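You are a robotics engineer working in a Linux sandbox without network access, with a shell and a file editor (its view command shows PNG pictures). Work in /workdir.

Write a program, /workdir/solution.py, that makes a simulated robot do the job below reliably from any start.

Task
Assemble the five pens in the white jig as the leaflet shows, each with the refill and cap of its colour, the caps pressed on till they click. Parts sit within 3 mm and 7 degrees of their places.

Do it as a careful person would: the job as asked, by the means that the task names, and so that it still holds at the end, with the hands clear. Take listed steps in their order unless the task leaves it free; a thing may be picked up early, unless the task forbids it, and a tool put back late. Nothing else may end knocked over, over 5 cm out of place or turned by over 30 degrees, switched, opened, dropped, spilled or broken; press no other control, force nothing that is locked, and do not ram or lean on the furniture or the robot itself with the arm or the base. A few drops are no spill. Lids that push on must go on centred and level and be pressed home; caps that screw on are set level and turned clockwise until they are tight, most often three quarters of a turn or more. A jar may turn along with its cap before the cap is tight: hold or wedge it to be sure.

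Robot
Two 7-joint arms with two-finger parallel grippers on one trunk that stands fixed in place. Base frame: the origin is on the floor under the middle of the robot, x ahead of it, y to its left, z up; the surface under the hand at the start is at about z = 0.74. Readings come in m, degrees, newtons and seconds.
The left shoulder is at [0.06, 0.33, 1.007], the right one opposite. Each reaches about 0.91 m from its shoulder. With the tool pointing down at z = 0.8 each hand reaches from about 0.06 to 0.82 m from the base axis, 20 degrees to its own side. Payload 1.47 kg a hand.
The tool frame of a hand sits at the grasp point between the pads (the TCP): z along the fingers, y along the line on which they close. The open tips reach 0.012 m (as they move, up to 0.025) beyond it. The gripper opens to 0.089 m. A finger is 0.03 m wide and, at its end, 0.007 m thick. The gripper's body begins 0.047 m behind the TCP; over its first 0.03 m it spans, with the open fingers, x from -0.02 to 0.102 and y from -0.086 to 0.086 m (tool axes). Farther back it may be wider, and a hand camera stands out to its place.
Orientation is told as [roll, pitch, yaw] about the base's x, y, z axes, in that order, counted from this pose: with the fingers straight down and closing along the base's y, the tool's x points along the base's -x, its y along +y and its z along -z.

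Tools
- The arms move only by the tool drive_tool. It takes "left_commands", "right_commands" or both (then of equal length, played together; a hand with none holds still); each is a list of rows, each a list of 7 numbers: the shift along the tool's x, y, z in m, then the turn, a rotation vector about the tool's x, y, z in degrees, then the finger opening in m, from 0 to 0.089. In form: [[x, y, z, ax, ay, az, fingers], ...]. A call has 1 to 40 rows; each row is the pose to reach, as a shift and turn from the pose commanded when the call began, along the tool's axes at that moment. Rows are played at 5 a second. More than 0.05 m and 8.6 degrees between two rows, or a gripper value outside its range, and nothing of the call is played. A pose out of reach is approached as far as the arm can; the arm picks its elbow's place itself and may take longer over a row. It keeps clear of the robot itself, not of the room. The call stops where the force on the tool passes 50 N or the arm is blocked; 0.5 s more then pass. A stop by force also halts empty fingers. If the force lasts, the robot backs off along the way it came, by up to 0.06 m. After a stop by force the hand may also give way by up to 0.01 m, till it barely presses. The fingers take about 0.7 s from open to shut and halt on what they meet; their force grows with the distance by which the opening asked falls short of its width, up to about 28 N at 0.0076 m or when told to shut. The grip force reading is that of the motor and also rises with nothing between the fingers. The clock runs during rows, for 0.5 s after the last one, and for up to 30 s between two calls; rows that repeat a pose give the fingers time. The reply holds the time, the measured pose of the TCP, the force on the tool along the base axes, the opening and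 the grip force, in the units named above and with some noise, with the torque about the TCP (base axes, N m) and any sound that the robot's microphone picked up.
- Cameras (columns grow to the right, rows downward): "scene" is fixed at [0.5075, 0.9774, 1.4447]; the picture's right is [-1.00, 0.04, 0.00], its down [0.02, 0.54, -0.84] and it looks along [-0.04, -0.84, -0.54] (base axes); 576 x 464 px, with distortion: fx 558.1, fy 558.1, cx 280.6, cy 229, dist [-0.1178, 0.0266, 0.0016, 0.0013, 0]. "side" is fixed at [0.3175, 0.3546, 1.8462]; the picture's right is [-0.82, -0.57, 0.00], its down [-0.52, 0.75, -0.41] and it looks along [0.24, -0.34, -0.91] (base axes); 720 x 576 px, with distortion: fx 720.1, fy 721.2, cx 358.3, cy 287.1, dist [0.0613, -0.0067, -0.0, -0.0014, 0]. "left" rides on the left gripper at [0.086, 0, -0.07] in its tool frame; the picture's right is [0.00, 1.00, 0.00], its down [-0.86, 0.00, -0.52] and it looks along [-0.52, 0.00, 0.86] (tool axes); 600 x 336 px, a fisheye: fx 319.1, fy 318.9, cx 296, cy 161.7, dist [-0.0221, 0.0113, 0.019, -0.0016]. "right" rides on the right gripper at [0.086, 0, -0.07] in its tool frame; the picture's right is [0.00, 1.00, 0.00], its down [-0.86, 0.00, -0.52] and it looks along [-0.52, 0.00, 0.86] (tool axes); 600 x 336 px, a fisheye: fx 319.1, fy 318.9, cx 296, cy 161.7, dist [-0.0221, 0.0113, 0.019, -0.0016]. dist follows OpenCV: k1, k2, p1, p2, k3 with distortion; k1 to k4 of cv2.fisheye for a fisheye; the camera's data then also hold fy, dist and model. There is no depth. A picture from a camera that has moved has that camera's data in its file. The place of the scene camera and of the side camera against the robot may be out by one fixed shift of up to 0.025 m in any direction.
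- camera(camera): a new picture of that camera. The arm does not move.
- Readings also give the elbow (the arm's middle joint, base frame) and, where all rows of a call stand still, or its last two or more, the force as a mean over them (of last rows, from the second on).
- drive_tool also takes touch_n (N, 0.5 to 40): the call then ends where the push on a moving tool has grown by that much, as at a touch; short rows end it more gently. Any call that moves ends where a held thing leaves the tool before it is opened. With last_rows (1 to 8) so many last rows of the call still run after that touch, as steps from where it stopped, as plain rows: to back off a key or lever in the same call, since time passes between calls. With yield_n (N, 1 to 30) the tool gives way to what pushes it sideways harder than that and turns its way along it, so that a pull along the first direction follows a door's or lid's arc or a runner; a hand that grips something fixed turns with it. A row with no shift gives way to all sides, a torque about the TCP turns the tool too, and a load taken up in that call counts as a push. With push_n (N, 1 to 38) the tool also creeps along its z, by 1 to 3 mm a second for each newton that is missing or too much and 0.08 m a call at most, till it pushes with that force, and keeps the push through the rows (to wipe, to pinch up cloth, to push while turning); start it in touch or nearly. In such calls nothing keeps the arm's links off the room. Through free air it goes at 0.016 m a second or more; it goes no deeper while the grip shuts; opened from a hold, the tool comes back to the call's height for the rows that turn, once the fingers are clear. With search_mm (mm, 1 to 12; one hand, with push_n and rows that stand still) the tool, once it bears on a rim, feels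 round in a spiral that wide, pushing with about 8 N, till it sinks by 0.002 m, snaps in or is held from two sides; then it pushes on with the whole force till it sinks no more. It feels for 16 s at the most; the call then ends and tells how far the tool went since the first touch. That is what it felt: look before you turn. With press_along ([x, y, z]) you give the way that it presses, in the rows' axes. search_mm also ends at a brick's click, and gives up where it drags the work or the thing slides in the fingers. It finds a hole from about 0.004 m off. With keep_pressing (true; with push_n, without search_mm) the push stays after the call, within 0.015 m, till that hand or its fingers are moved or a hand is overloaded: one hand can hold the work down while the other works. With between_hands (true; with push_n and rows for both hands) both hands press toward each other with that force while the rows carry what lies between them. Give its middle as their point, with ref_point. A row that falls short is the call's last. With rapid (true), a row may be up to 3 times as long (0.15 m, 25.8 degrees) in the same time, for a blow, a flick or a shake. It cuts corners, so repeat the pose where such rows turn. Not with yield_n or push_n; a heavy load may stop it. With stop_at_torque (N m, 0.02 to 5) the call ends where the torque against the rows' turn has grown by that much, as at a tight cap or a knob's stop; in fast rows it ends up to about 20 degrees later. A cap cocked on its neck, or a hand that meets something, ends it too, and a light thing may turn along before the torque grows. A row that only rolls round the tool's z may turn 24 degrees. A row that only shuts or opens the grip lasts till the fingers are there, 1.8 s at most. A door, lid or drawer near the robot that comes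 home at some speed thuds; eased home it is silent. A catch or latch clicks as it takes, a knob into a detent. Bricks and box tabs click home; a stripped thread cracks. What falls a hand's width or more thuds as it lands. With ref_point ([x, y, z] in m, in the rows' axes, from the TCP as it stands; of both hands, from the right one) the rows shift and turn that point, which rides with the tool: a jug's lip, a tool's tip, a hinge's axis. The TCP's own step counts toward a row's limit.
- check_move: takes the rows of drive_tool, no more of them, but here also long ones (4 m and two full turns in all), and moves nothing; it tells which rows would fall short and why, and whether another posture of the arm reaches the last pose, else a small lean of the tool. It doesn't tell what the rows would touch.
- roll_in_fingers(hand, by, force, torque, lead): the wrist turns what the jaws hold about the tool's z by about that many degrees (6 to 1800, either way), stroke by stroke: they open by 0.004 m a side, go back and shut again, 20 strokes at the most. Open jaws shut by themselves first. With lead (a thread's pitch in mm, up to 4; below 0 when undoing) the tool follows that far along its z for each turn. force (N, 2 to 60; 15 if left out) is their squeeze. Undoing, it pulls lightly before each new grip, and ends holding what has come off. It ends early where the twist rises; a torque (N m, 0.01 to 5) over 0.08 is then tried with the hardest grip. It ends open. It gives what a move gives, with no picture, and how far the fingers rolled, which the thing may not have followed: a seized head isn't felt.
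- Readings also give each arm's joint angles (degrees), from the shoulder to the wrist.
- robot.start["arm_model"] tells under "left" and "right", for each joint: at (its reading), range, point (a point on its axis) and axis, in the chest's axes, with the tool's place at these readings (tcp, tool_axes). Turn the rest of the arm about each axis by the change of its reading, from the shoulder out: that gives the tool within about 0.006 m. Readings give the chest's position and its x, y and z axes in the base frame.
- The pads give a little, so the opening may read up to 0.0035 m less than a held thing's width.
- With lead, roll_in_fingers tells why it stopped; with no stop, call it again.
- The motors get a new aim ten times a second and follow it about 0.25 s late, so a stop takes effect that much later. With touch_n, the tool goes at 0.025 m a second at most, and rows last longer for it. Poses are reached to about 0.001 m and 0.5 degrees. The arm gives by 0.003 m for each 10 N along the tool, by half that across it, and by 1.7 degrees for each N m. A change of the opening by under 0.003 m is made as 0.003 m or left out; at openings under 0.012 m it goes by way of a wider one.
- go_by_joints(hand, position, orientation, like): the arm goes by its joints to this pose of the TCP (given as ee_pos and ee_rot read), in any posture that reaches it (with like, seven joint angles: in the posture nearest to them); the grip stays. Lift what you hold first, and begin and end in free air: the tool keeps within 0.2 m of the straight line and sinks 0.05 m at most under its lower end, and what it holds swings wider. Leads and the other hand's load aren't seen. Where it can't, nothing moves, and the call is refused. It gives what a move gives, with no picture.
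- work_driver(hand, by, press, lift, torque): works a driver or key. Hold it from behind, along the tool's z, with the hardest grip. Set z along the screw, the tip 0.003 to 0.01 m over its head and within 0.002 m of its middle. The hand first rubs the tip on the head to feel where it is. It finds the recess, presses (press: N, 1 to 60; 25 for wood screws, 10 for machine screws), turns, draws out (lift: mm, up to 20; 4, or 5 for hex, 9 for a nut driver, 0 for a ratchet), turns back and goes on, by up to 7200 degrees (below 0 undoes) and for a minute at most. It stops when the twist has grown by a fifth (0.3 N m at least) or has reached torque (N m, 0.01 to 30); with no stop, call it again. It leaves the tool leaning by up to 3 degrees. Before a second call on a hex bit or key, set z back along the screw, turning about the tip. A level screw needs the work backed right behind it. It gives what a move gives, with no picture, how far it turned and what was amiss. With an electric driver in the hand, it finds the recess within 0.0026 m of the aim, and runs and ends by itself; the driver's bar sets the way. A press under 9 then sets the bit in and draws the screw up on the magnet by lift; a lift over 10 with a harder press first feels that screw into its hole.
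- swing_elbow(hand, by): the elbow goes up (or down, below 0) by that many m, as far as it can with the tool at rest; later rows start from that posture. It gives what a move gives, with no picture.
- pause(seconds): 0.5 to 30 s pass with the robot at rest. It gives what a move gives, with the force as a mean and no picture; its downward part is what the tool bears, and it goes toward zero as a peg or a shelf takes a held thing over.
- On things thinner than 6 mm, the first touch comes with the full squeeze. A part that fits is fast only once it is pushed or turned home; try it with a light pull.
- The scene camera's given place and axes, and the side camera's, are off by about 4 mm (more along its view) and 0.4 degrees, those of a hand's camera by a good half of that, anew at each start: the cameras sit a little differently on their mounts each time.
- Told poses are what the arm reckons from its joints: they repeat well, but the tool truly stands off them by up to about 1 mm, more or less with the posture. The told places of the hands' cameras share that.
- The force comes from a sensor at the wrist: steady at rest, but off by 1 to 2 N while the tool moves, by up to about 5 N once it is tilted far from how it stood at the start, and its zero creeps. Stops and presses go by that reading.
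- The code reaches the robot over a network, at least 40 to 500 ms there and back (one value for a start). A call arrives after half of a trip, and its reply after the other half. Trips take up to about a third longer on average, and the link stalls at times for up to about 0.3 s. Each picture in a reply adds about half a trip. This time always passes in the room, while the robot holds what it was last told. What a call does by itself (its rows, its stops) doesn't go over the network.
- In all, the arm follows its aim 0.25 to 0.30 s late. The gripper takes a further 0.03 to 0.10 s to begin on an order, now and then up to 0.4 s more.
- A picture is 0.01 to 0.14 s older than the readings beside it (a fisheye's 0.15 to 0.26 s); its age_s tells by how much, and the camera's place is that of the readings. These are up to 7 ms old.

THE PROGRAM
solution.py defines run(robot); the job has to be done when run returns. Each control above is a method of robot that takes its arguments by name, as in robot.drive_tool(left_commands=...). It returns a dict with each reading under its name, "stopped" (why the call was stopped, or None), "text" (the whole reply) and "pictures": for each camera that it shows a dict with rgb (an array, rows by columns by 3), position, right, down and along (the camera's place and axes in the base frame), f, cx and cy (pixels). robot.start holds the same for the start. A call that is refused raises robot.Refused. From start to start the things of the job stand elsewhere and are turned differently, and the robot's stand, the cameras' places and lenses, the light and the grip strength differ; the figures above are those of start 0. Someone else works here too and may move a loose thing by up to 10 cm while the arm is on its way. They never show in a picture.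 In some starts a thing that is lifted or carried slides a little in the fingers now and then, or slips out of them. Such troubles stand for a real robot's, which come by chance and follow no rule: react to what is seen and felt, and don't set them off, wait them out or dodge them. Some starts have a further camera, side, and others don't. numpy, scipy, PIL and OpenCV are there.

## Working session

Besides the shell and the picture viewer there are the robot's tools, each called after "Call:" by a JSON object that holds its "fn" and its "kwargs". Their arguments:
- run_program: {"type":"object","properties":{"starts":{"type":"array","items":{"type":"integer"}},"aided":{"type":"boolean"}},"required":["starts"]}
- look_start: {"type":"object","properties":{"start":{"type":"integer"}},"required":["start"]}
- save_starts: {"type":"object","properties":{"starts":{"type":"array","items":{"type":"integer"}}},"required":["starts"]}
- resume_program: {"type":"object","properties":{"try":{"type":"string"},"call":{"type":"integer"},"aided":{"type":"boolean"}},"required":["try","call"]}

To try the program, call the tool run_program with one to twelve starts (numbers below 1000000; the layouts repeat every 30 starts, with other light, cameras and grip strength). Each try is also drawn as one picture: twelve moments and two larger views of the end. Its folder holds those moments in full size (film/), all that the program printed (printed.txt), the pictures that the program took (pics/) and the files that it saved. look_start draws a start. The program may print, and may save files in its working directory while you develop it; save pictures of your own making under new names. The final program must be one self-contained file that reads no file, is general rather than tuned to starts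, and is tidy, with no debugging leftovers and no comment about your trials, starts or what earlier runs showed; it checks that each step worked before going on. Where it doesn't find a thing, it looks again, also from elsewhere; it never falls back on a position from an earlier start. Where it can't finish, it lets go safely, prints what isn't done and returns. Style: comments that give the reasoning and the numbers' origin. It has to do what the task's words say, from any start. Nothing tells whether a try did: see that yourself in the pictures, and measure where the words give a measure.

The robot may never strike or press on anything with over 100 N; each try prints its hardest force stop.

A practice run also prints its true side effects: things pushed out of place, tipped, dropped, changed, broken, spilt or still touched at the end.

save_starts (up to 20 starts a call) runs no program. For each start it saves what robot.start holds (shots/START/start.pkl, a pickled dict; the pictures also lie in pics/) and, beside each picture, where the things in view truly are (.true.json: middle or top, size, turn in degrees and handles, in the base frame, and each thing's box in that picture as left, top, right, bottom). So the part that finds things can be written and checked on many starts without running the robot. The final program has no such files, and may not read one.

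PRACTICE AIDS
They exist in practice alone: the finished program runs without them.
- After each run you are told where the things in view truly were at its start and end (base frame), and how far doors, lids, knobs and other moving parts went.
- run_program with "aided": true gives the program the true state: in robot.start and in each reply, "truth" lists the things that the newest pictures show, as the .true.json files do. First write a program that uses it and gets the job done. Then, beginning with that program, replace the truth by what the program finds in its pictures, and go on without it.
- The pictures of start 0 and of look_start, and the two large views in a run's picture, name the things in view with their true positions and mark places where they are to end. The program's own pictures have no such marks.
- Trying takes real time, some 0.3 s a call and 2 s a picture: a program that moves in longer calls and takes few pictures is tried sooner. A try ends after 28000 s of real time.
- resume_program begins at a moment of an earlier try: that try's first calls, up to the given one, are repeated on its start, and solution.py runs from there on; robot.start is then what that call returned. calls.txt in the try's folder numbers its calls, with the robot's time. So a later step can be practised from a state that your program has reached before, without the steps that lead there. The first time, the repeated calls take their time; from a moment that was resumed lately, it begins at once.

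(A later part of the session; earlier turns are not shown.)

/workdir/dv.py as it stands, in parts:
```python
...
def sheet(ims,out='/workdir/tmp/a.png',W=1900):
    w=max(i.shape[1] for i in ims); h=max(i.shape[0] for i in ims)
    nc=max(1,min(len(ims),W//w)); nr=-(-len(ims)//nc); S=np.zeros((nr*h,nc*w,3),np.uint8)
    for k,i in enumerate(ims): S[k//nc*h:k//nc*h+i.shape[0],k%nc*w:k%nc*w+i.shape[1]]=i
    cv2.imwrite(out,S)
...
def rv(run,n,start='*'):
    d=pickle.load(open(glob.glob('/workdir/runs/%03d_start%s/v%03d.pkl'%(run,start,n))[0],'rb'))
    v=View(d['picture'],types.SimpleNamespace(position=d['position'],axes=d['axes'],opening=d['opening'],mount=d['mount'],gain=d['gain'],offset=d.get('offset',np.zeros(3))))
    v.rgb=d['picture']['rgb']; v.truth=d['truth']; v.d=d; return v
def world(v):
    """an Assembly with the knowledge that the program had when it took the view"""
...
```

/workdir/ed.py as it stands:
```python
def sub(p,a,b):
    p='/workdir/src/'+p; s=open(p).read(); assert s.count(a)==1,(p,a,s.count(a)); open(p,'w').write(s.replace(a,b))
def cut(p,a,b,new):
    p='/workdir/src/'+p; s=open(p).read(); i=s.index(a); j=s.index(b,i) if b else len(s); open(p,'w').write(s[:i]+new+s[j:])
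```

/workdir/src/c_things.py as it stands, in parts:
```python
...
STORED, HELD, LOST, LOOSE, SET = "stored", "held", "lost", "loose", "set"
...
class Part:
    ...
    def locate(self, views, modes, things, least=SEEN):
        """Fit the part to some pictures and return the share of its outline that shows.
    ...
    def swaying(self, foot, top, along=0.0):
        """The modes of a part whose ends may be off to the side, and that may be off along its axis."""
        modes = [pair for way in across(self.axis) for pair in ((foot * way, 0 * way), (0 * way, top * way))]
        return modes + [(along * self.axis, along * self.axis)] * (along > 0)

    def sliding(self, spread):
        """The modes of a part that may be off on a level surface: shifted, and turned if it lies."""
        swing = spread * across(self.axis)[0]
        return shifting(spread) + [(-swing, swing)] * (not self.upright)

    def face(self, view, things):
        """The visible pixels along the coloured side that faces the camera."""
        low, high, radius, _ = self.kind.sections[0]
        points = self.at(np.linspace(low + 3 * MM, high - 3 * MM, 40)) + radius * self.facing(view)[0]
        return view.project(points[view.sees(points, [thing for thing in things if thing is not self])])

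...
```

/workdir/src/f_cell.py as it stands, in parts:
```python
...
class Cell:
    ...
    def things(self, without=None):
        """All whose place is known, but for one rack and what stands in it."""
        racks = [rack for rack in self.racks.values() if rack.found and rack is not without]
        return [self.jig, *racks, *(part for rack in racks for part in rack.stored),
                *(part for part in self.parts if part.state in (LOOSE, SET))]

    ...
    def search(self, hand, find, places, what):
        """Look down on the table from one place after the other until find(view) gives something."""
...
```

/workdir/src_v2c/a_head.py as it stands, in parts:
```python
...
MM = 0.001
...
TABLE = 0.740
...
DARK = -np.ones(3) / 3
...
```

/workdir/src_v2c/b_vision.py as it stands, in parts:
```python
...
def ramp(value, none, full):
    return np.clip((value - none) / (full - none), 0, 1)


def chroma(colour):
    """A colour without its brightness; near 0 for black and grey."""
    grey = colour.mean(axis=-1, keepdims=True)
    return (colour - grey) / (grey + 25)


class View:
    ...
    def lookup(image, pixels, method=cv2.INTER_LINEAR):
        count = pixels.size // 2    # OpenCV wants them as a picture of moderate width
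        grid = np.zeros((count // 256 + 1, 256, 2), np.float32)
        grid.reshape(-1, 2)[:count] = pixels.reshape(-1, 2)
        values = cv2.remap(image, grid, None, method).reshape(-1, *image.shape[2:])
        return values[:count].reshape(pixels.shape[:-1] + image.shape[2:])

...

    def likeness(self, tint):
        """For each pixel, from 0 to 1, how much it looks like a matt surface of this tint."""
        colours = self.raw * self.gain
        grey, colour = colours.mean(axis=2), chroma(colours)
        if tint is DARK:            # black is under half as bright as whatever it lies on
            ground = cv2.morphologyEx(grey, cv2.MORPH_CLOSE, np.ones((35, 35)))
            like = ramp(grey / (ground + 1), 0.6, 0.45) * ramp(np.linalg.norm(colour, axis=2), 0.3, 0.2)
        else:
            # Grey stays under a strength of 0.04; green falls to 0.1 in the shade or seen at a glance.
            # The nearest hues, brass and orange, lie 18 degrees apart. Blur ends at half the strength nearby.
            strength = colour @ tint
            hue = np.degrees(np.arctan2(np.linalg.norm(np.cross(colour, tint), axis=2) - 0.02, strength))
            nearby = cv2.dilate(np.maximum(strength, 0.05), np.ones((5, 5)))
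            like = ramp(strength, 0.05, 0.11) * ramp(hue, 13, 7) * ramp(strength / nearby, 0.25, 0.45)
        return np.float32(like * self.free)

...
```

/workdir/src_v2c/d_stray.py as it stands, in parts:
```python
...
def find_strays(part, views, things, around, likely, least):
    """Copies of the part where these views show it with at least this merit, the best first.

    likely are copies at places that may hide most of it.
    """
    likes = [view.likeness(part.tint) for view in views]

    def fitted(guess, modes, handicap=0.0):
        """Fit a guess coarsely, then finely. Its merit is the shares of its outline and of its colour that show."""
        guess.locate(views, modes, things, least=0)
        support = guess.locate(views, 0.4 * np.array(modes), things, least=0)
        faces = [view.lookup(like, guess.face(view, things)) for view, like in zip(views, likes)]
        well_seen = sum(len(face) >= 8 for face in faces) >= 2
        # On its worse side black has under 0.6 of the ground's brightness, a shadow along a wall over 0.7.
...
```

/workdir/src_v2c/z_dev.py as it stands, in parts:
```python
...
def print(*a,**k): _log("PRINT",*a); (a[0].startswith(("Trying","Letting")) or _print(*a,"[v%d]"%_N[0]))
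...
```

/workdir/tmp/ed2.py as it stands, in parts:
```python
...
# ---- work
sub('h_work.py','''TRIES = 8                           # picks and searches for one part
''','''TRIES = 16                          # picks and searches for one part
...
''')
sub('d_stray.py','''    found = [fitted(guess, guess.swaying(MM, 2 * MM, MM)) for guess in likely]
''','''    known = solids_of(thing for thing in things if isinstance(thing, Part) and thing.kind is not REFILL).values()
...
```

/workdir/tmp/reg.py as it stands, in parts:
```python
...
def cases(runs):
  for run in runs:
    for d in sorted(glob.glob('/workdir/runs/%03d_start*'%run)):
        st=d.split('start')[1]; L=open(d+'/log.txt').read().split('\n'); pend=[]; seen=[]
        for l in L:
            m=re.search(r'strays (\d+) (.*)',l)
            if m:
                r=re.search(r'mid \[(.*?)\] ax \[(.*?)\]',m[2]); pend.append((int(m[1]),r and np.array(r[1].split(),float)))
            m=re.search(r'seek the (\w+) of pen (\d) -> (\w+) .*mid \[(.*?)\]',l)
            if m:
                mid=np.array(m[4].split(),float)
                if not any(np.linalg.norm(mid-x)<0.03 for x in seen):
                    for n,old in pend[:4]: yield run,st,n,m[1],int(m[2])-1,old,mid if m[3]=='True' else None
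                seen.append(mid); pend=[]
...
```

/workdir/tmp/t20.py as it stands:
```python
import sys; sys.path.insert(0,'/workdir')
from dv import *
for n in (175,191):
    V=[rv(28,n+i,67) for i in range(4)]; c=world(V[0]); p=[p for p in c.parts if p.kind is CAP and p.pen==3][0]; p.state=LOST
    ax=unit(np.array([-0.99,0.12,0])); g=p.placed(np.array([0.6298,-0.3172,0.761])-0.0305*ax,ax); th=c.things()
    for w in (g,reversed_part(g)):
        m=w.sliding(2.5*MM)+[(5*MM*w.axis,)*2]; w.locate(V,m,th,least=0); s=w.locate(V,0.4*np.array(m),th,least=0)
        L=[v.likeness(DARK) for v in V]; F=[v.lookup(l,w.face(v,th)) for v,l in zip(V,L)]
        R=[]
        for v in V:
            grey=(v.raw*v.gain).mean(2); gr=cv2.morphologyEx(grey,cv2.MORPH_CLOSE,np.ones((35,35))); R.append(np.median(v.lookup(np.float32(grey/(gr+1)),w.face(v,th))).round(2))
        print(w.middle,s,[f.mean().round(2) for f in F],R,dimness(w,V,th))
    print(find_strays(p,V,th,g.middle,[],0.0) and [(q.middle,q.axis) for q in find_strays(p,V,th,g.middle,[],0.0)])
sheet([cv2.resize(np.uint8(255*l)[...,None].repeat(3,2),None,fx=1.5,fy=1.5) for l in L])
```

View /workdir/tmp/a.png

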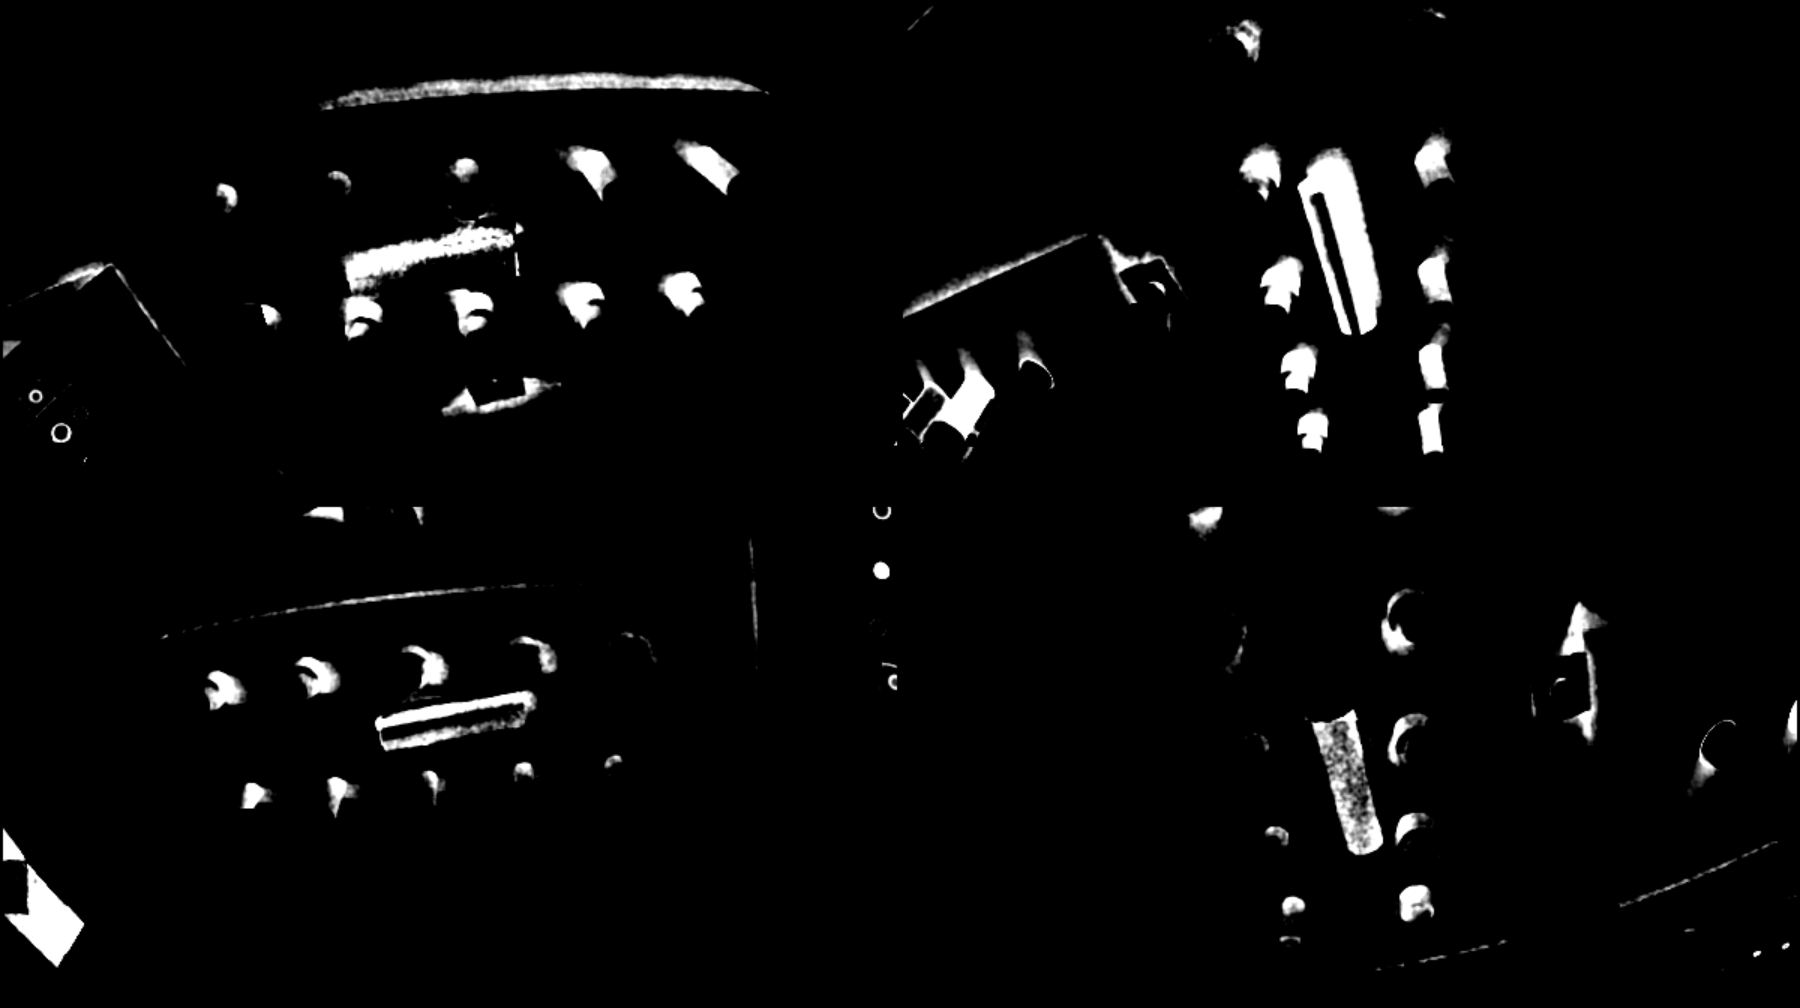

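```bash
cd /workdir && cat ed.py && cp -r src src_v2d && python3 - <<'E'
from ed import *
sub('b_vision.py','''            ground = cv2.morphologyEx(grey, cv2.MORPH_CLOSE, np.ones((35, 35)))
            like = ramp(grey / (ground + 1), 0.6, 0.45) * ramp(np.linalg.norm(colour, axis=2), 0.3, 0.2)
''','''            ground = cv2.morphologyEx(grey, cv2.MORPH_CLOSE, np.ones((51, 51)))
            like = ramp(grey / (ground + 1), 0.6, 0.45) * ramp(np.linalg.norm(colour, axis=2), 0.3, 0.2)
            like = cv2.morphologyEx(like, cv2.MORPH_CLOSE, np.ones((9, 9)))     # bridges its stripe of gloss
''')
E
python3 tmp/t20.py; ls runs | sed 's/_start.*//' | uniq -c | tail -15 | tr '\n' ' '
```

```text
def sub(p,a,b):
    p='/workdir/src/'+p; s=open(p).read(); assert s.count(a)==1,(p,a,s.count(a)); open(p,'w').write(s.replace(a,b))
def cut(p,a,b,new):
    p='/workdir/src/'+p; s=open(p).read(); i=s.index(a); j=s.index(b,i) if b else len(s); open(p,'w').write(s[:i]+new+s[j:])
[ 0.62989864 -0.31764105  0.761     ] 0.6748392272682783 [np.float32(1.0), np.float32(1.0), np.float32(0.96), np.float32(0.98)] [np.float32(0.69), np.float32(0.6), np.float32(0.73), np.float32(0.53)] 0.5307459
[ 0.63682722 -0.31849884  0.761     ] 0.6319487540482241 [np.float32(1.0), np.float32(1.0), np.float32(0.96), np.float32(0.98)] [np.float32(0.69), np.float32(0.62), np.float32(0.73), np.float32(0.53)] 0.52822274
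[(array([ 0.62989191, -0.31763932,  0.76099998]), array([-0.99227737,  0.12403836,  0.00032296])), (array([ 0.62989437, -0.3176399 ,  0.761     ]), array([-0.99227022,  0.12409601,  0.00002907])), (array([ 0.54788985, -0.27484175,  0.75568038]), array([ 0.5561377 , -0.0965005 ,  0.82546866])), (array([ 0.64578225, -0.23183901,  0.7705    ]), array([0., 0., 1.]))]
[ 0.62926864 -0.31701317  0.761     ] 0.6868255672988766 [np.float32(0.99), np.float32(1.0), np.float32(0.88), np.float32(0.97)] [np.float32(0.71), np.float32(0.54), np.float32(0.72), np.float32(0.54)] 0.532327
[ 0.63627201 -0.3179067   0.761     ] 0.6533313061648267 [np.float32(0.99), np.float32(1.0), np.float32(0.88), np.float32(0.97)] [np.float32(0.71), np.float32(0.55), np.float32(0.72), np.float32(0.54)] 0.52774733
[(array([ 0.62926954, -0.31701387,  0.761     ]), array([-0.99187115,  0.12724634,  0.00001085])), (array([ 0.55337313, -0.27888843,  0.7845    ]), array([ 0., -0.,  1.])), (array([ 0.63132715, -0.29671007,  0.7845    ]), array([ 0., -0.,  1.])), (array([ 0.6495838 , -0.22991672,  0.7705    ]), array([0., 0., 1.]))]
      3 014       1 015      12 016       2 017       4 018       6 019       8 020       6 021       6 022       8 023       1 024       8 025       8 026       1 027      12 028 
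```

```bash
cd /workdir && sed -i "s/for n,old in pend\[:4\]: yield run,st,n,m\[1\]/for n,old in pend[:4] if not os.environ.get('BLACK') or (m[2]=='4' and m[1]!='ring') else []: yield run,st,n,m[1]/" tmp/reg.py && time BLACK=1 timeout 570 python3 tmp/reg.py 22 23 25 26 28
```

```text
90 both ok 57 extra false seconds 4
22:13:114 refill4 far ref [-117  -22    3] d117 old ok new
22:7:63 refill4 far ref [-194   -6    3] d113 old ok new
22:7:155 cap4 far ref [  -9 -329    8] d288 old BAD[-77 114   7] new
22:7:159 cap4 near ref [  -9 -329    8] d448 old - new
22:7:163 cap4 near ref [  -9 -329    8] d448 old - new
22:7:167 cap4 far ref [  -9 -329    8] d330 old BAD[-118  107    7] new
23:15:50 refill4 far ref [-125  -50    3] d123 old - new
23:15:54 refill4 far ref [-125  -50    3] d153 old - new
23:17:79 refill4 far ref [-69 -87   3] d78 old - new ok
23:20:51 refill4 far ref [-120  -28    3] d118 old ok new
25:22:61 refill4 far ref [-185  -49    3] d184 old BAD[ 27 -48   3] new BAD[ 28 -26   3] BAD[ 28 -21   3]
25:22:65 refill4 near ref [-185  -49    3] d211 old - new
25:22:69 refill4 near ref [-185  -49    3] d212 old - new
25:22:73 refill4 far ref [-185  -49    3] d210 old BAD[  22 -142   12] new BAD[  34 -147   12] BAD[ 27 -27   3]
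25:23:52 refill4 far ref [-107 -119    3] d133 old ok new BAD[-92 133   3]
26:32:98 refill4 far ref [ -5 185  55] d143 old - new
26:32:102 refill4 far ref [ -5 185  55] d28 old BAD[-43 197  54] new BAD[-43 197  54]
26:32:106 refill4 near ref [ -5 185  55] d40 old BAD[-43 196  72] new
26:32:123 refill4 far ref [ -5 185  55] d224 old BAD[ -6 -48  53] new
26:32:127 refill4 near ref [ -5 185  55] d232 old BAD[ -6 -48  53] new BAD[ -6 -48  53]
26:32:140 refill4 far ref [ -5 185  55] d222 old BAD[-201   80    3] new BAD[-201   80    3]
26:32:144 refill4 near ref [ -5 185  55] d222 old BAD[-201   80    3] new BAD[-201   80    3]
28:67:29 barrel4 near ref [-117  -92    7] d3 old - new ok
28:67:33 barrel4 far ref [-117  -92    7] d164 old BAD[-102  -79   21] new BAD[  0 -40  48]
28:67:67 refill4 far ref [-77 -61   3] d79 old - new ok
28:67:71 refill4 far ref [-77 -61   3] d114 old - new
28:67:75 refill4 far ref [-77 -61   3] d103 old - new
28:67:163 cap4 far ref None d old - new ?[   0 -193   25] ?[  -4 -189   33]
28:67:167 cap4 far ref None d old - new ?[  8 116  44] ?[ 31 -32  30]
28:67:171 cap4 far ref None d old ?[  -8 -195   21] new ?[  -8 -195   21]
28:67:175 cap4 near ref None d old - new ?[  -8 -195   21]
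28:68:25 barrel4 far ref [-110   49    7] d140 old BAD[-102   25   16] new BAD[-102   25   17]
28:75:25 barrel4 far ref [-106  127    7] d196 old BAD[-43 105  43] new BAD[-43 105  43]
real	6m3.353s
user	11m35.045s
sys	0m11.837s
```

```bash
cd /workdir && cat > tmp/t21.py <<'E'
import sys; sys.path.insert(0,'/workdir')
from dv import *
ims=[]
for run,st,n in ((22,13,114),(22,7,63),(23,20,51),(25,23,52),(28,67,71),(23,15,50)):
    for i in (0,1):
        v=rv(run,n+i,st); ims+= [(255*(v.rgb[...,::-1]/255.)**0.75).astype(np.uint8), np.uint8(255*v.likeness(DARK))[...,None].repeat(3,2)]
sheet([cv2.resize(i,None,fx=0.79,fy=0.79) for i in ims])
E
python3 tmp/t21.py
```

```text
(no output)
```

View /workdir/tmp/a.png

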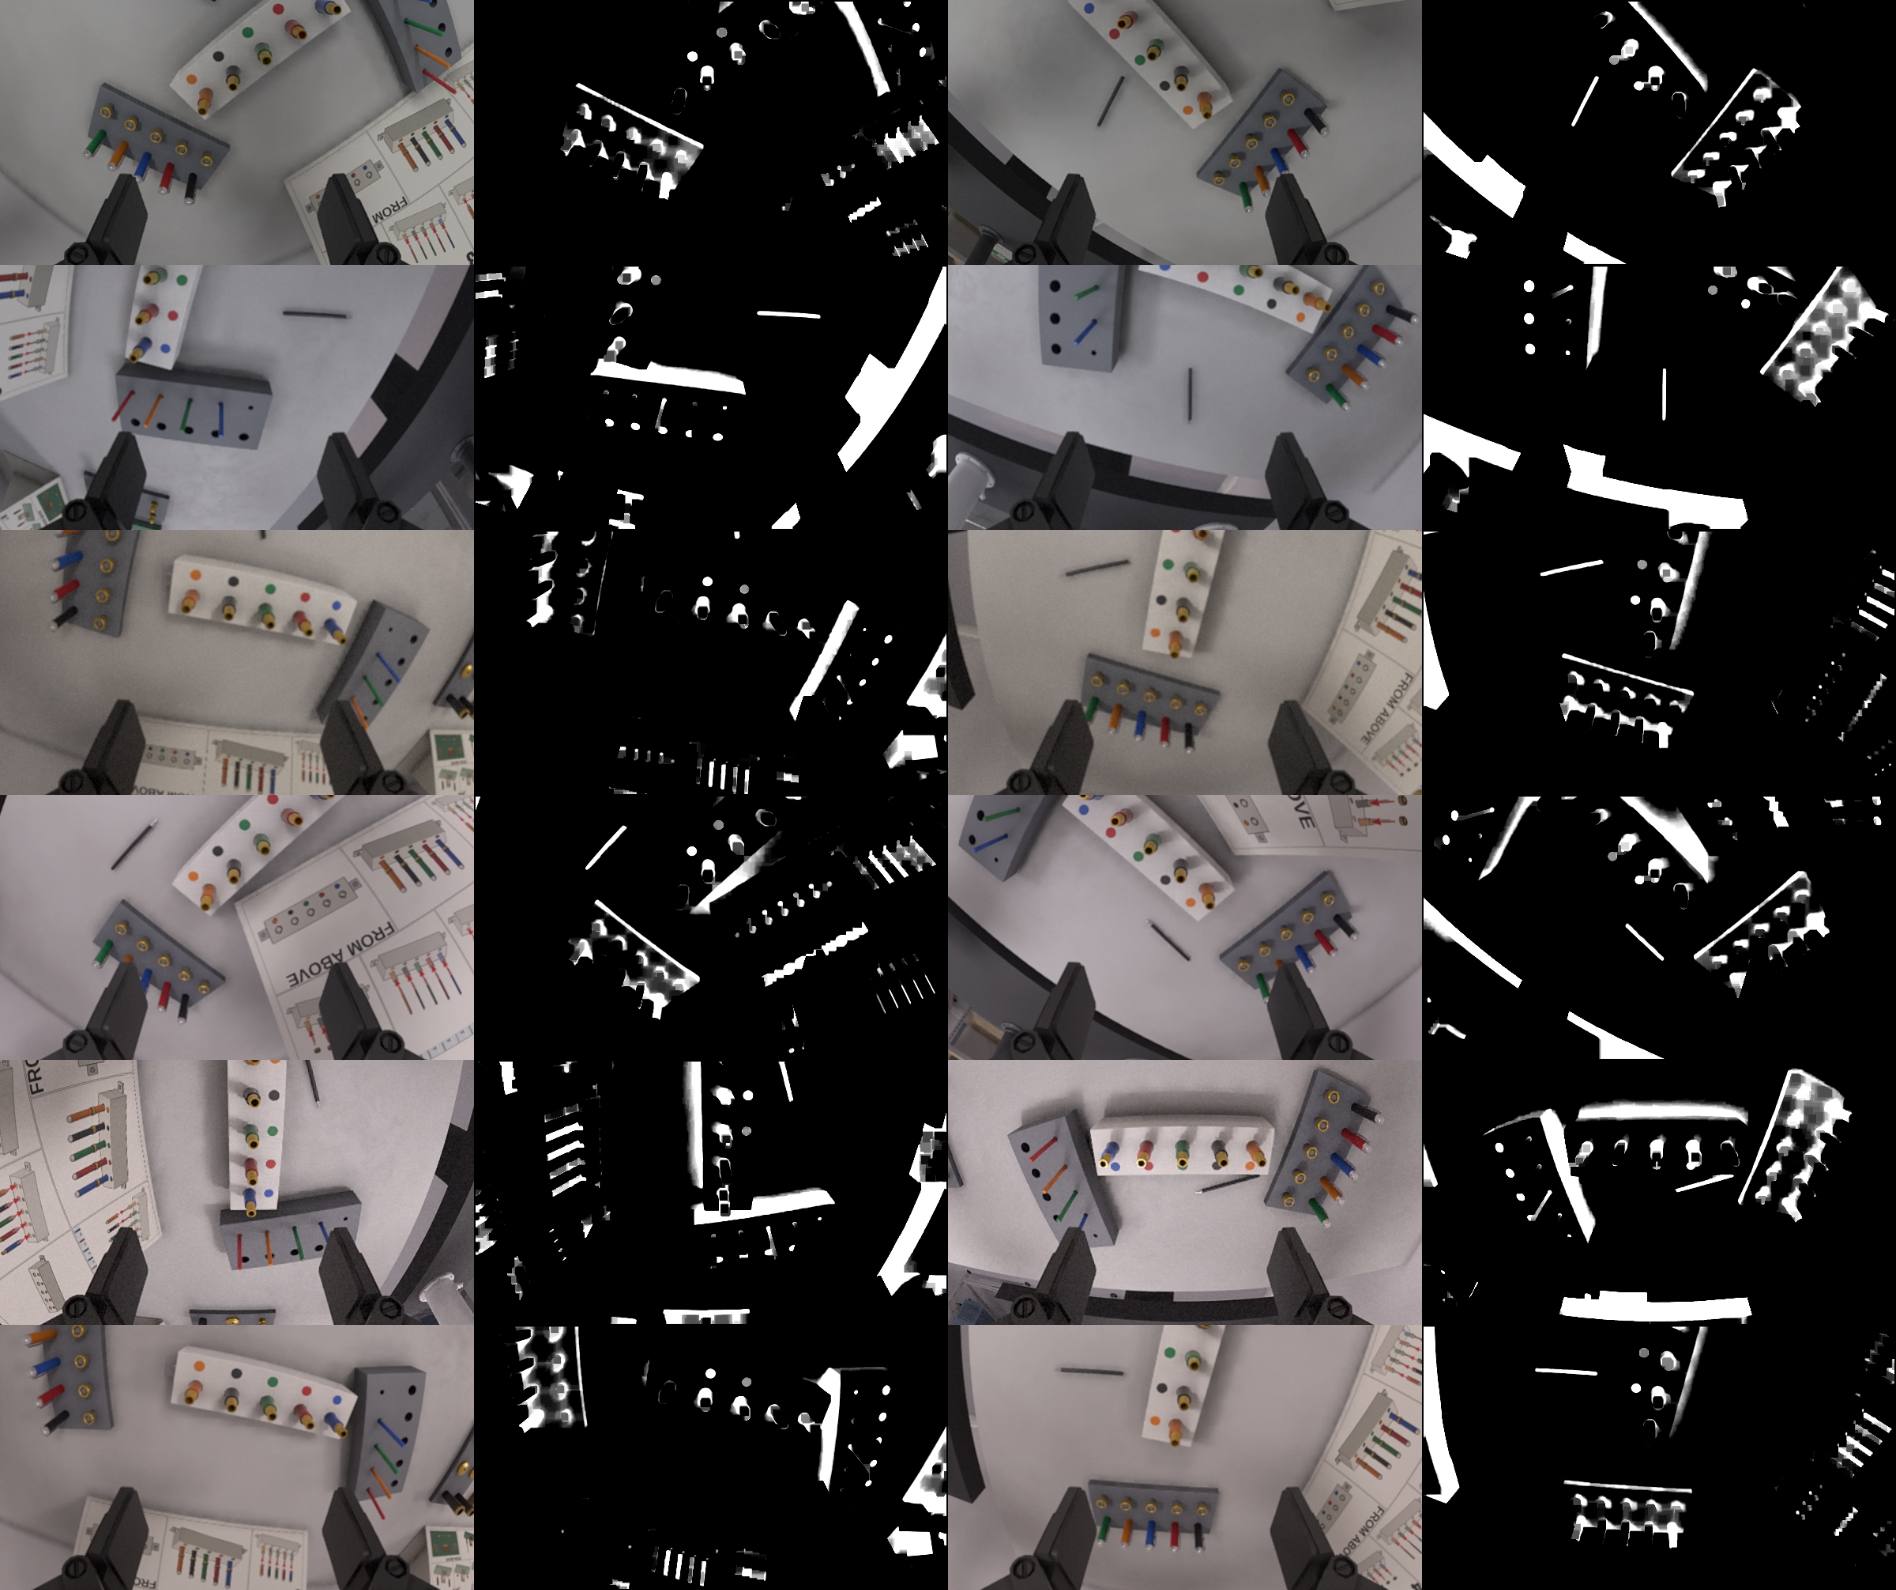

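```bash
cd /workdir && python3 - <<'E'
from ed import *
cut('b_vision.py','    def likeness(self, tint):','        else:\n            # Grey stays','''    def likeness(self, part):
        """For each pixel, from 0 to 1, how much it looks like the coloured section of this part."""
        colours, tint = self.raw * self.gain, part.tint
        grey, colour = colours.mean(axis=2), chroma(colours)

        def bridged(image, share):
            """Without the dark lines that are narrower than this share of the part, as it would look on the table."""
            size = int(share * part.kind.width * self.focal[0] / (self.eye[2] - TABLE)) | 1
            return cv2.morphologyEx(image, cv2.MORPH_CLOSE, np.ones((size, size)))

        if tint is DARK:            # black is half as bright as whatever it lies on, but for a stripe of gloss
            like = ramp(grey / (bridged(grey, 2.5) + 1), 0.6, 0.45) * ramp(np.linalg.norm(colour, axis=2), 0.3, 0.2)
            like = bridged(like, 0.35)
''')
sub('d_stray.py','view.likeness(part.tint)','view.likeness(part)')
sub('h_work.py','view.likeness(part.tint)','view.likeness(part)')
E
grep -n likeness src/*.py; time BLACK=1 timeout 570 python3 tmp/reg.py 22 23 25 26 28
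```

```text
src/b_vision.py:92:    def likeness(self, part):
src/d_stray.py:108:    likes = [view.likeness(part) for view in views]
src/h_work.py:33:        if np.sum(view.lookup(view.likeness(part), part.face(view, self.things())) - 0.25) < 0:
90 both ok 61 extra false seconds 4
22:7:155 cap4 far ref [  -9 -329    8] d288 old BAD[-77 114   7] new
22:7:159 cap4 near ref [  -9 -329    8] d448 old - new BAD[-39 -10  82]
22:7:163 cap4 near ref [  -9 -329    8] d448 old - new
22:7:167 cap4 far ref [  -9 -329    8] d330 old BAD[-118  107    7] new
23:15:50 refill4 far ref [-125  -50    3] d123 old - new ok
23:15:54 refill4 far ref [-125  -50    3] d153 old - new ok
23:17:79 refill4 far ref [-69 -87   3] d78 old - new ok
25:22:61 refill4 far ref [-185  -49    3] d184 old BAD[ 27 -48   3] new ok BAD[-18 114  43]
25:22:65 refill4 near ref [-185  -49    3] d211 old - new
25:22:69 refill4 near ref [-185  -49    3] d212 old - new
25:22:73 refill4 far ref [-185  -49    3] d210 old BAD[  22 -142   12] new ok BAD[  22 -142   13]
26:32:98 refill4 far ref [ -5 185  55] d143 old - new
26:32:102 refill4 far ref [ -5 185  55] d28 old BAD[-43 197  54] new BAD[-43 197  54]
26:32:106 refill4 near ref [ -5 185  55] d40 old BAD[-43 196  72] new BAD[-43 196  72]
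26:32:123 refill4 far ref [ -5 185  55] d224 old BAD[ -6 -48  53] new BAD[ -6 -48  53]
26:32:127 refill4 near ref [ -5 185  55] d232 old BAD[ -6 -48  53] new BAD[ -6 -48  53]
26:32:140 refill4 far ref [ -5 185  55] d222 old BAD[-201   80    3] new BAD[-201   80    3]
26:32:144 refill4 near ref [ -5 185  55] d222 old BAD[-201   80    3] new BAD[-201   80    3]
28:67:29 barrel4 near ref [-117  -92    7] d3 old - new ok ok
28:67:33 barrel4 far ref [-117  -92    7] d164 old BAD[-102  -79   21] new BAD[-103  -77   23] BAD[  0 -40  48]
28:67:67 refill4 far ref [-77 -61   3] d79 old - new ok
28:67:71 refill4 far ref [-77 -61   3] d114 old - new ok
28:67:75 refill4 far ref [-77 -61   3] d103 old - new ok
28:67:163 cap4 far ref None d old - new ?[ -10 -195   21]
28:67:167 cap4 far ref None d old - new
28:67:171 cap4 far ref None d old ?[  -8 -195   21] new ?[  -8 -195   21] ?[  -8 -195   21]
28:67:175 cap4 near ref None d old - new ?[  -8 -195   21] ?[  -8 -195   21]
28:68:25 barrel4 far ref [-110   49    7] d140 old BAD[-102   25   16] new BAD[-101   49   21] BAD[-102   25   16]
28:75:25 barrel4 far ref [-106  127    7] d196 old BAD[-43 105  43] new BAD[ -8 113  51] BAD[ -6 109  58]
real	4m47.331s
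user	9m3.677s
sys	0m9.846s
```

```bash
cd /workdir && cat > tmp/t22.py <<'E'
import sys; sys.path.insert(0,'/workdir')
from dv import *
import re
R={}
for run in (25,26,28):
  for d in sorted(glob.glob('/workdir/runs/%03d_start*'%run)):
    st=d.split('start')[1]; want=None; looks=[]
    for l in open(d+'/log.txt'):
        m=re.search(r'plan the (\w+) of pen (\d)',l)
        if m: want=(m[1],int(m[2])-1); looks=[]
        m=re.search(r'look (\d+)',l)
        if m: looks.append(int(m[1]))
        m=re.search(r'grasp the (\w+) of pen 4',l)
        if m and m[1]!='ring' and looks:
            v=rv(run,looks[0],st); c=world(v); p=[p for p in c.parts if p.kind.name==m[1] and p.pen==3][0]
            p.locate([v],p.swaying(0.5*MM,1.5*MM) if p.state==STORED else p.sliding(1.5*MM),c.things())
            f=v.lookup(v.likeness(p),p.face(v,c.things()))
            R.setdefault((m[1],p.state),[]).append(round(float(f.mean()),2) if len(f) else -1)
for k,v in R.items(): print(k,sorted(v))
E
python3 tmp/t22.py
```

```text
('barrel', 'stored') [0.91, 0.95, 0.95, 0.95, 0.95, 0.95, 0.95, 0.95, 0.95, 0.96, 0.96, 0.96, 0.96, 0.96, 0.96, 0.97, 0.97, 0.97, 0.97, 0.97, 0.97, 0.98, 0.98, 0.98, 0.98, 0.99, 0.99, 1.0]
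('refill', 'stored') [0.9, 0.91, 0.94, 0.94, 0.95, 0.96, 0.96, 0.97, 0.97, 0.97, 0.98, 0.98, 0.99, 0.99, 0.99, 0.99, 0.99, 0.99, 0.99, 1.0, 1.0, 1.0, 1.0, 1.0, 1.0, 1.0, 1.0]
('cap', 'stored') [1.0, 1.0, 1.0, 1.0, 1.0, 1.0, 1.0, 1.0, 1.0, 1.0, 1.0, 1.0, 1.0, 1.0, 1.0, 1.0, 1.0, 1.0, 1.0, 1.0, 1.0, 1.0, 1.0, 1.0, 1.0, 1.0, 1.0]
('cap', 'loose') [0.99, 1.0, 1.0, 1.0, 1.0]
('cap', 'set') [1.0, 1.0, 1.0, 1.0, 1.0, 1.0, 1.0, 1.0, 1.0, 1.0, 1.0, 1.0, 1.0, 1.0, 1.0, 1.0, 1.0, 1.0, 1.0, 1.0, 1.0, 1.0, 1.0, 1.0, 1.0, 1.0, 1.0, 1.0, 1.0, 1.0, 1.0]
('barrel', 'loose') [1.0, 1.0, 1.0, 1.0, 1.0, 1.0, 1.0, 1.0, 1.0]
('refill', 'loose') [0.34, 0.63, 0.68, 0.96, 1.0, 1.0, 1.0, 1.0, 1.0, 1.0]
```

```bash
cd /workdir && cat tmp/pc.py; python3 tmp/pc.py 2>&1 | cut -c1-220 | tail -50; cat tmp/rk.py
```

```text
import re,glob
for d in sorted(glob.glob('/workdir/runs/02[0-9]_start*/log.txt')):
    L=open(d).read().split('\n')
    for i,l in enumerate(L):
        m=re.search(r'plan the (\w+) of pen \d -> \(([\d.]+|inf),',l)
        if m and float(m[2])>48:
            nxt=next((x for x in L[i+1:] if re.search(r' (TROUBLE|shove|set_held|put_down|twist) ',x)),'')
            print(d[14:27],l[:7],m[1],m[2],nxt[7:60])
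023_start15/l 1163.1  cap 53.91 TROUBLE the fingers met something above the cap of pe
023_start15/l 1238.7  cap 50.78 TROUBLE the fingers met something above the cap of pe
023_start15/l 1563.3  cap 51.84 TROUBLE the fingers met something above the cap of pe
023_start15/l 1917.5  cap 55.86 put_down -> None  (0.0s)
023_start17/l 1328.6  cap 50.22 put_down -> None  (0.0s)
023_start19/l  484.7  refill 65.41 shove the refill of pen 3 -> None  (0.0s)
023_start28/l  318.7  barrel inf shove the barrel of pen 3 -> None  (0.0s)
025_start25/l  435.4  refill inf shove the refill of pen 1 -> None  (0.0s)
025_start25/l  506.4  refill inf TROUBLE no hand can get at the refill of pen 1
025_start25/l  552.5  refill inf TROUBLE no hand can get at the refill of pen 1
025_start25/l  783.1  refill inf shove the refill of pen 1 -> None  (0.0s)
025_start25/l 1093.2  refill inf shove the refill of pen 1 -> None  (0.0s)
025_start25/l 1401.0  refill inf TROUBLE no hand can get at the refill of pen 1
025_start25/l 1461.5  refill inf TROUBLE no hand can get at the refill of pen 1
025_start25/l 1715.5  refill inf shove the refill of pen 1 -> None  (0.0s)
025_start25/l 2078.7  refill inf TROUBLE no hand can get at the refill of pen 1
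025_start25/l 2140.9  refill inf TROUBLE no hand can get at the refill of pen 1
025_start25/l 2478.4  refill inf TROUBLE no hand can get at the refill of pen 1
025_start25/l 2533.2  refill inf TROUBLE no hand can get at the refill of pen 1
025_start25/l 2801.5  refill inf TROUBLE no hand can get at the refill of pen 1
025_start25/l 2855.6  refill inf TROUBLE no hand can get at the refill of pen 1
025_start25/l 3168.8  refill inf TROUBLE no hand can get at the refill of pen 1
025_start26/l  260.8  barrel inf shove the barrel of pen 5 -> None  (0.0s)
025_start26/l  338.4  barrel inf shove the barrel of pen 5 -> None  (0.0s)
025_start26/l  727.4  barrel inf shove the barrel of pen 5 -> None  (0.0s)
025_start26/l  815.5  barrel inf shove the barrel of pen 5 -> None  (0.0s)
025_start26/l 1280.0  barrel inf shove the barrel of pen 5 -> None  (0.0s)
025_start26/l 1371.3  barrel inf shove the barrel of pen 5 -> None  (0.0s)
025_start26/l 1845.9  barrel inf shove the barrel of pen 5 -> None  (0.0s)
025_start26/l 1937.2  barrel inf shove the barrel of pen 5 -> None  (0.0s)
025_start26/l 2352.6  barrel inf shove the barrel of pen 5 -> None  (0.0s)
025_start27/l  420.8  refill inf shove the refill of pen 3 -> None  (0.0s)
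025_start27/l  876.7  ring 64.55 TROUBLE the right hand did not reach [ 0.76  -0.154  
025_start27/l  964.6  ring 71.4 set_held -> None  (0.6s)
026_start18/l 1123.7  cap inf shove the cap of pen 1 -> None  (0.0s)
026_start18/l 1202.9  cap inf shove the cap of pen 1 -> None  (0.0s)
026_start18/l 1267.7  cap inf shove the cap of pen 1 -> None  (0.0s)
026_start18/l 1348.5  cap inf shove the cap of pen 1 -> None  (0.0s)
026_start32/l  905.8  refill 84.28 shove the refill of pen 4 -> None  (0.0s)
026_start32/l  990.0  refill 55.43 put_down -> None  (0.0s)
028_start65/l 1132.0  cap 63.13 shove the cap of pen 2 -> None  (0.0s)
028_start65/l 1217.5  cap 74.95 shove the cap of pen 2 -> None  (0.0s)
028_start65/l 1295.1  cap 77.52 shove the cap of pen 2 -> None  (0.0s)
028_start65/l 1381.8  cap inf shove the cap of pen 2 -> None  (0.0s)
028_start65/l 1459.8  cap 75.39 TROUBLE the fingers met something near the cap of pen
028_start65/l 1735.0  cap 74.81 shove the cap of pen 2 -> None  (0.0s)
028_start65/l 1904.6  cap 65.21 shove the cap of pen 2 -> None  (0.0s)
028_start65/l 2024.3  cap 72.31 shove the cap of pen 2 -> None  (0.0s)
028_start71/l 1026.0  cap 58.53 put_down -> None  (0.0s)
028_start73/l  784.9  ring inf shove the ring of pen 3 -> None  (0.0s)
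import sys; sys.path.insert(0,'/workdir')
from dv import *
import re
def after(c,p,r):
    f=p.foot; p.foot=f+(r[2].position-r[1].position)*(0.95 if r[3]<0 else 0.5); k=c.plan(p).cost; p.foot=f; return k
def cases(run):
    for d in sorted(glob.glob('/workdir/runs/%03d_start*'%run)):
        st=d.split('start')[1]; n=0; seen=[]; L=open(d+'/log.txt').read().split('\n')
        for i,l in enumerate(L):
            m=re.search(r'look (\d+)',l)
            if m: n=int(m[1])
            m=re.search(r'seek the (\w+) of pen (\d) -> True .*\[loose mid \[(.*?)\] ax \[(.*?)\]',l)
            if m:
                mid=np.array(m[3].split(),float)
                if any(np.linalg.norm(mid-x)<0.02 for x in seen): continue
                seen.append(mid); c=world(rv(run,n,st)); p=[p for p in c.parts if p.kind.name==m[1] and p.pen==int(m[2])-1][0]
                p.axis=unit(np.array(m[4].split(),float)); p.foot=mid-p.axis*p.kind.length/2; p.state=LOOSE; p.misses=1
                if run==20: c.leaflet={"13":.206,"11":.082,"7":.136}.get(st,.2)
                m=re.search(r'plan .* -> \(([\w.]+)',L[i+1])
                yield st,n,c,p,float(m[1]) if m and run>20 else None
if __name__=='__main__':
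 for run in map(int,sys.argv[1:]):
  for st,n,c,p,cost in cases(run):
    if cost is None: cost=c.plan(p).cost
    if cost<60: continue
    s='%d:%s:%d %s %s ax%s cost %.0f'%(run,st,n,p.kind.name,np.round((p.middle-level(c.jig.middle,TABLE))*1000).astype(int),p.axis.round(1),cost)
    for f in (c.pushing,c.rolling):
        t=time.time(); r=f(p); s+='\n    '+f.__name__+' '+(str((r[0].name[0],np.round((r[1].position-p.middle)*1000).astype(int),round(r[1].yaw),np.round((r[2].position-r[1].position)*1000).astype(int))) if r else 'none')+' (%.0fs)'%(time.time()-t)
        if r: s+=' then cost %.0f'%after(c,p,r)
    print(s.replace('array',''),flush=True)
```

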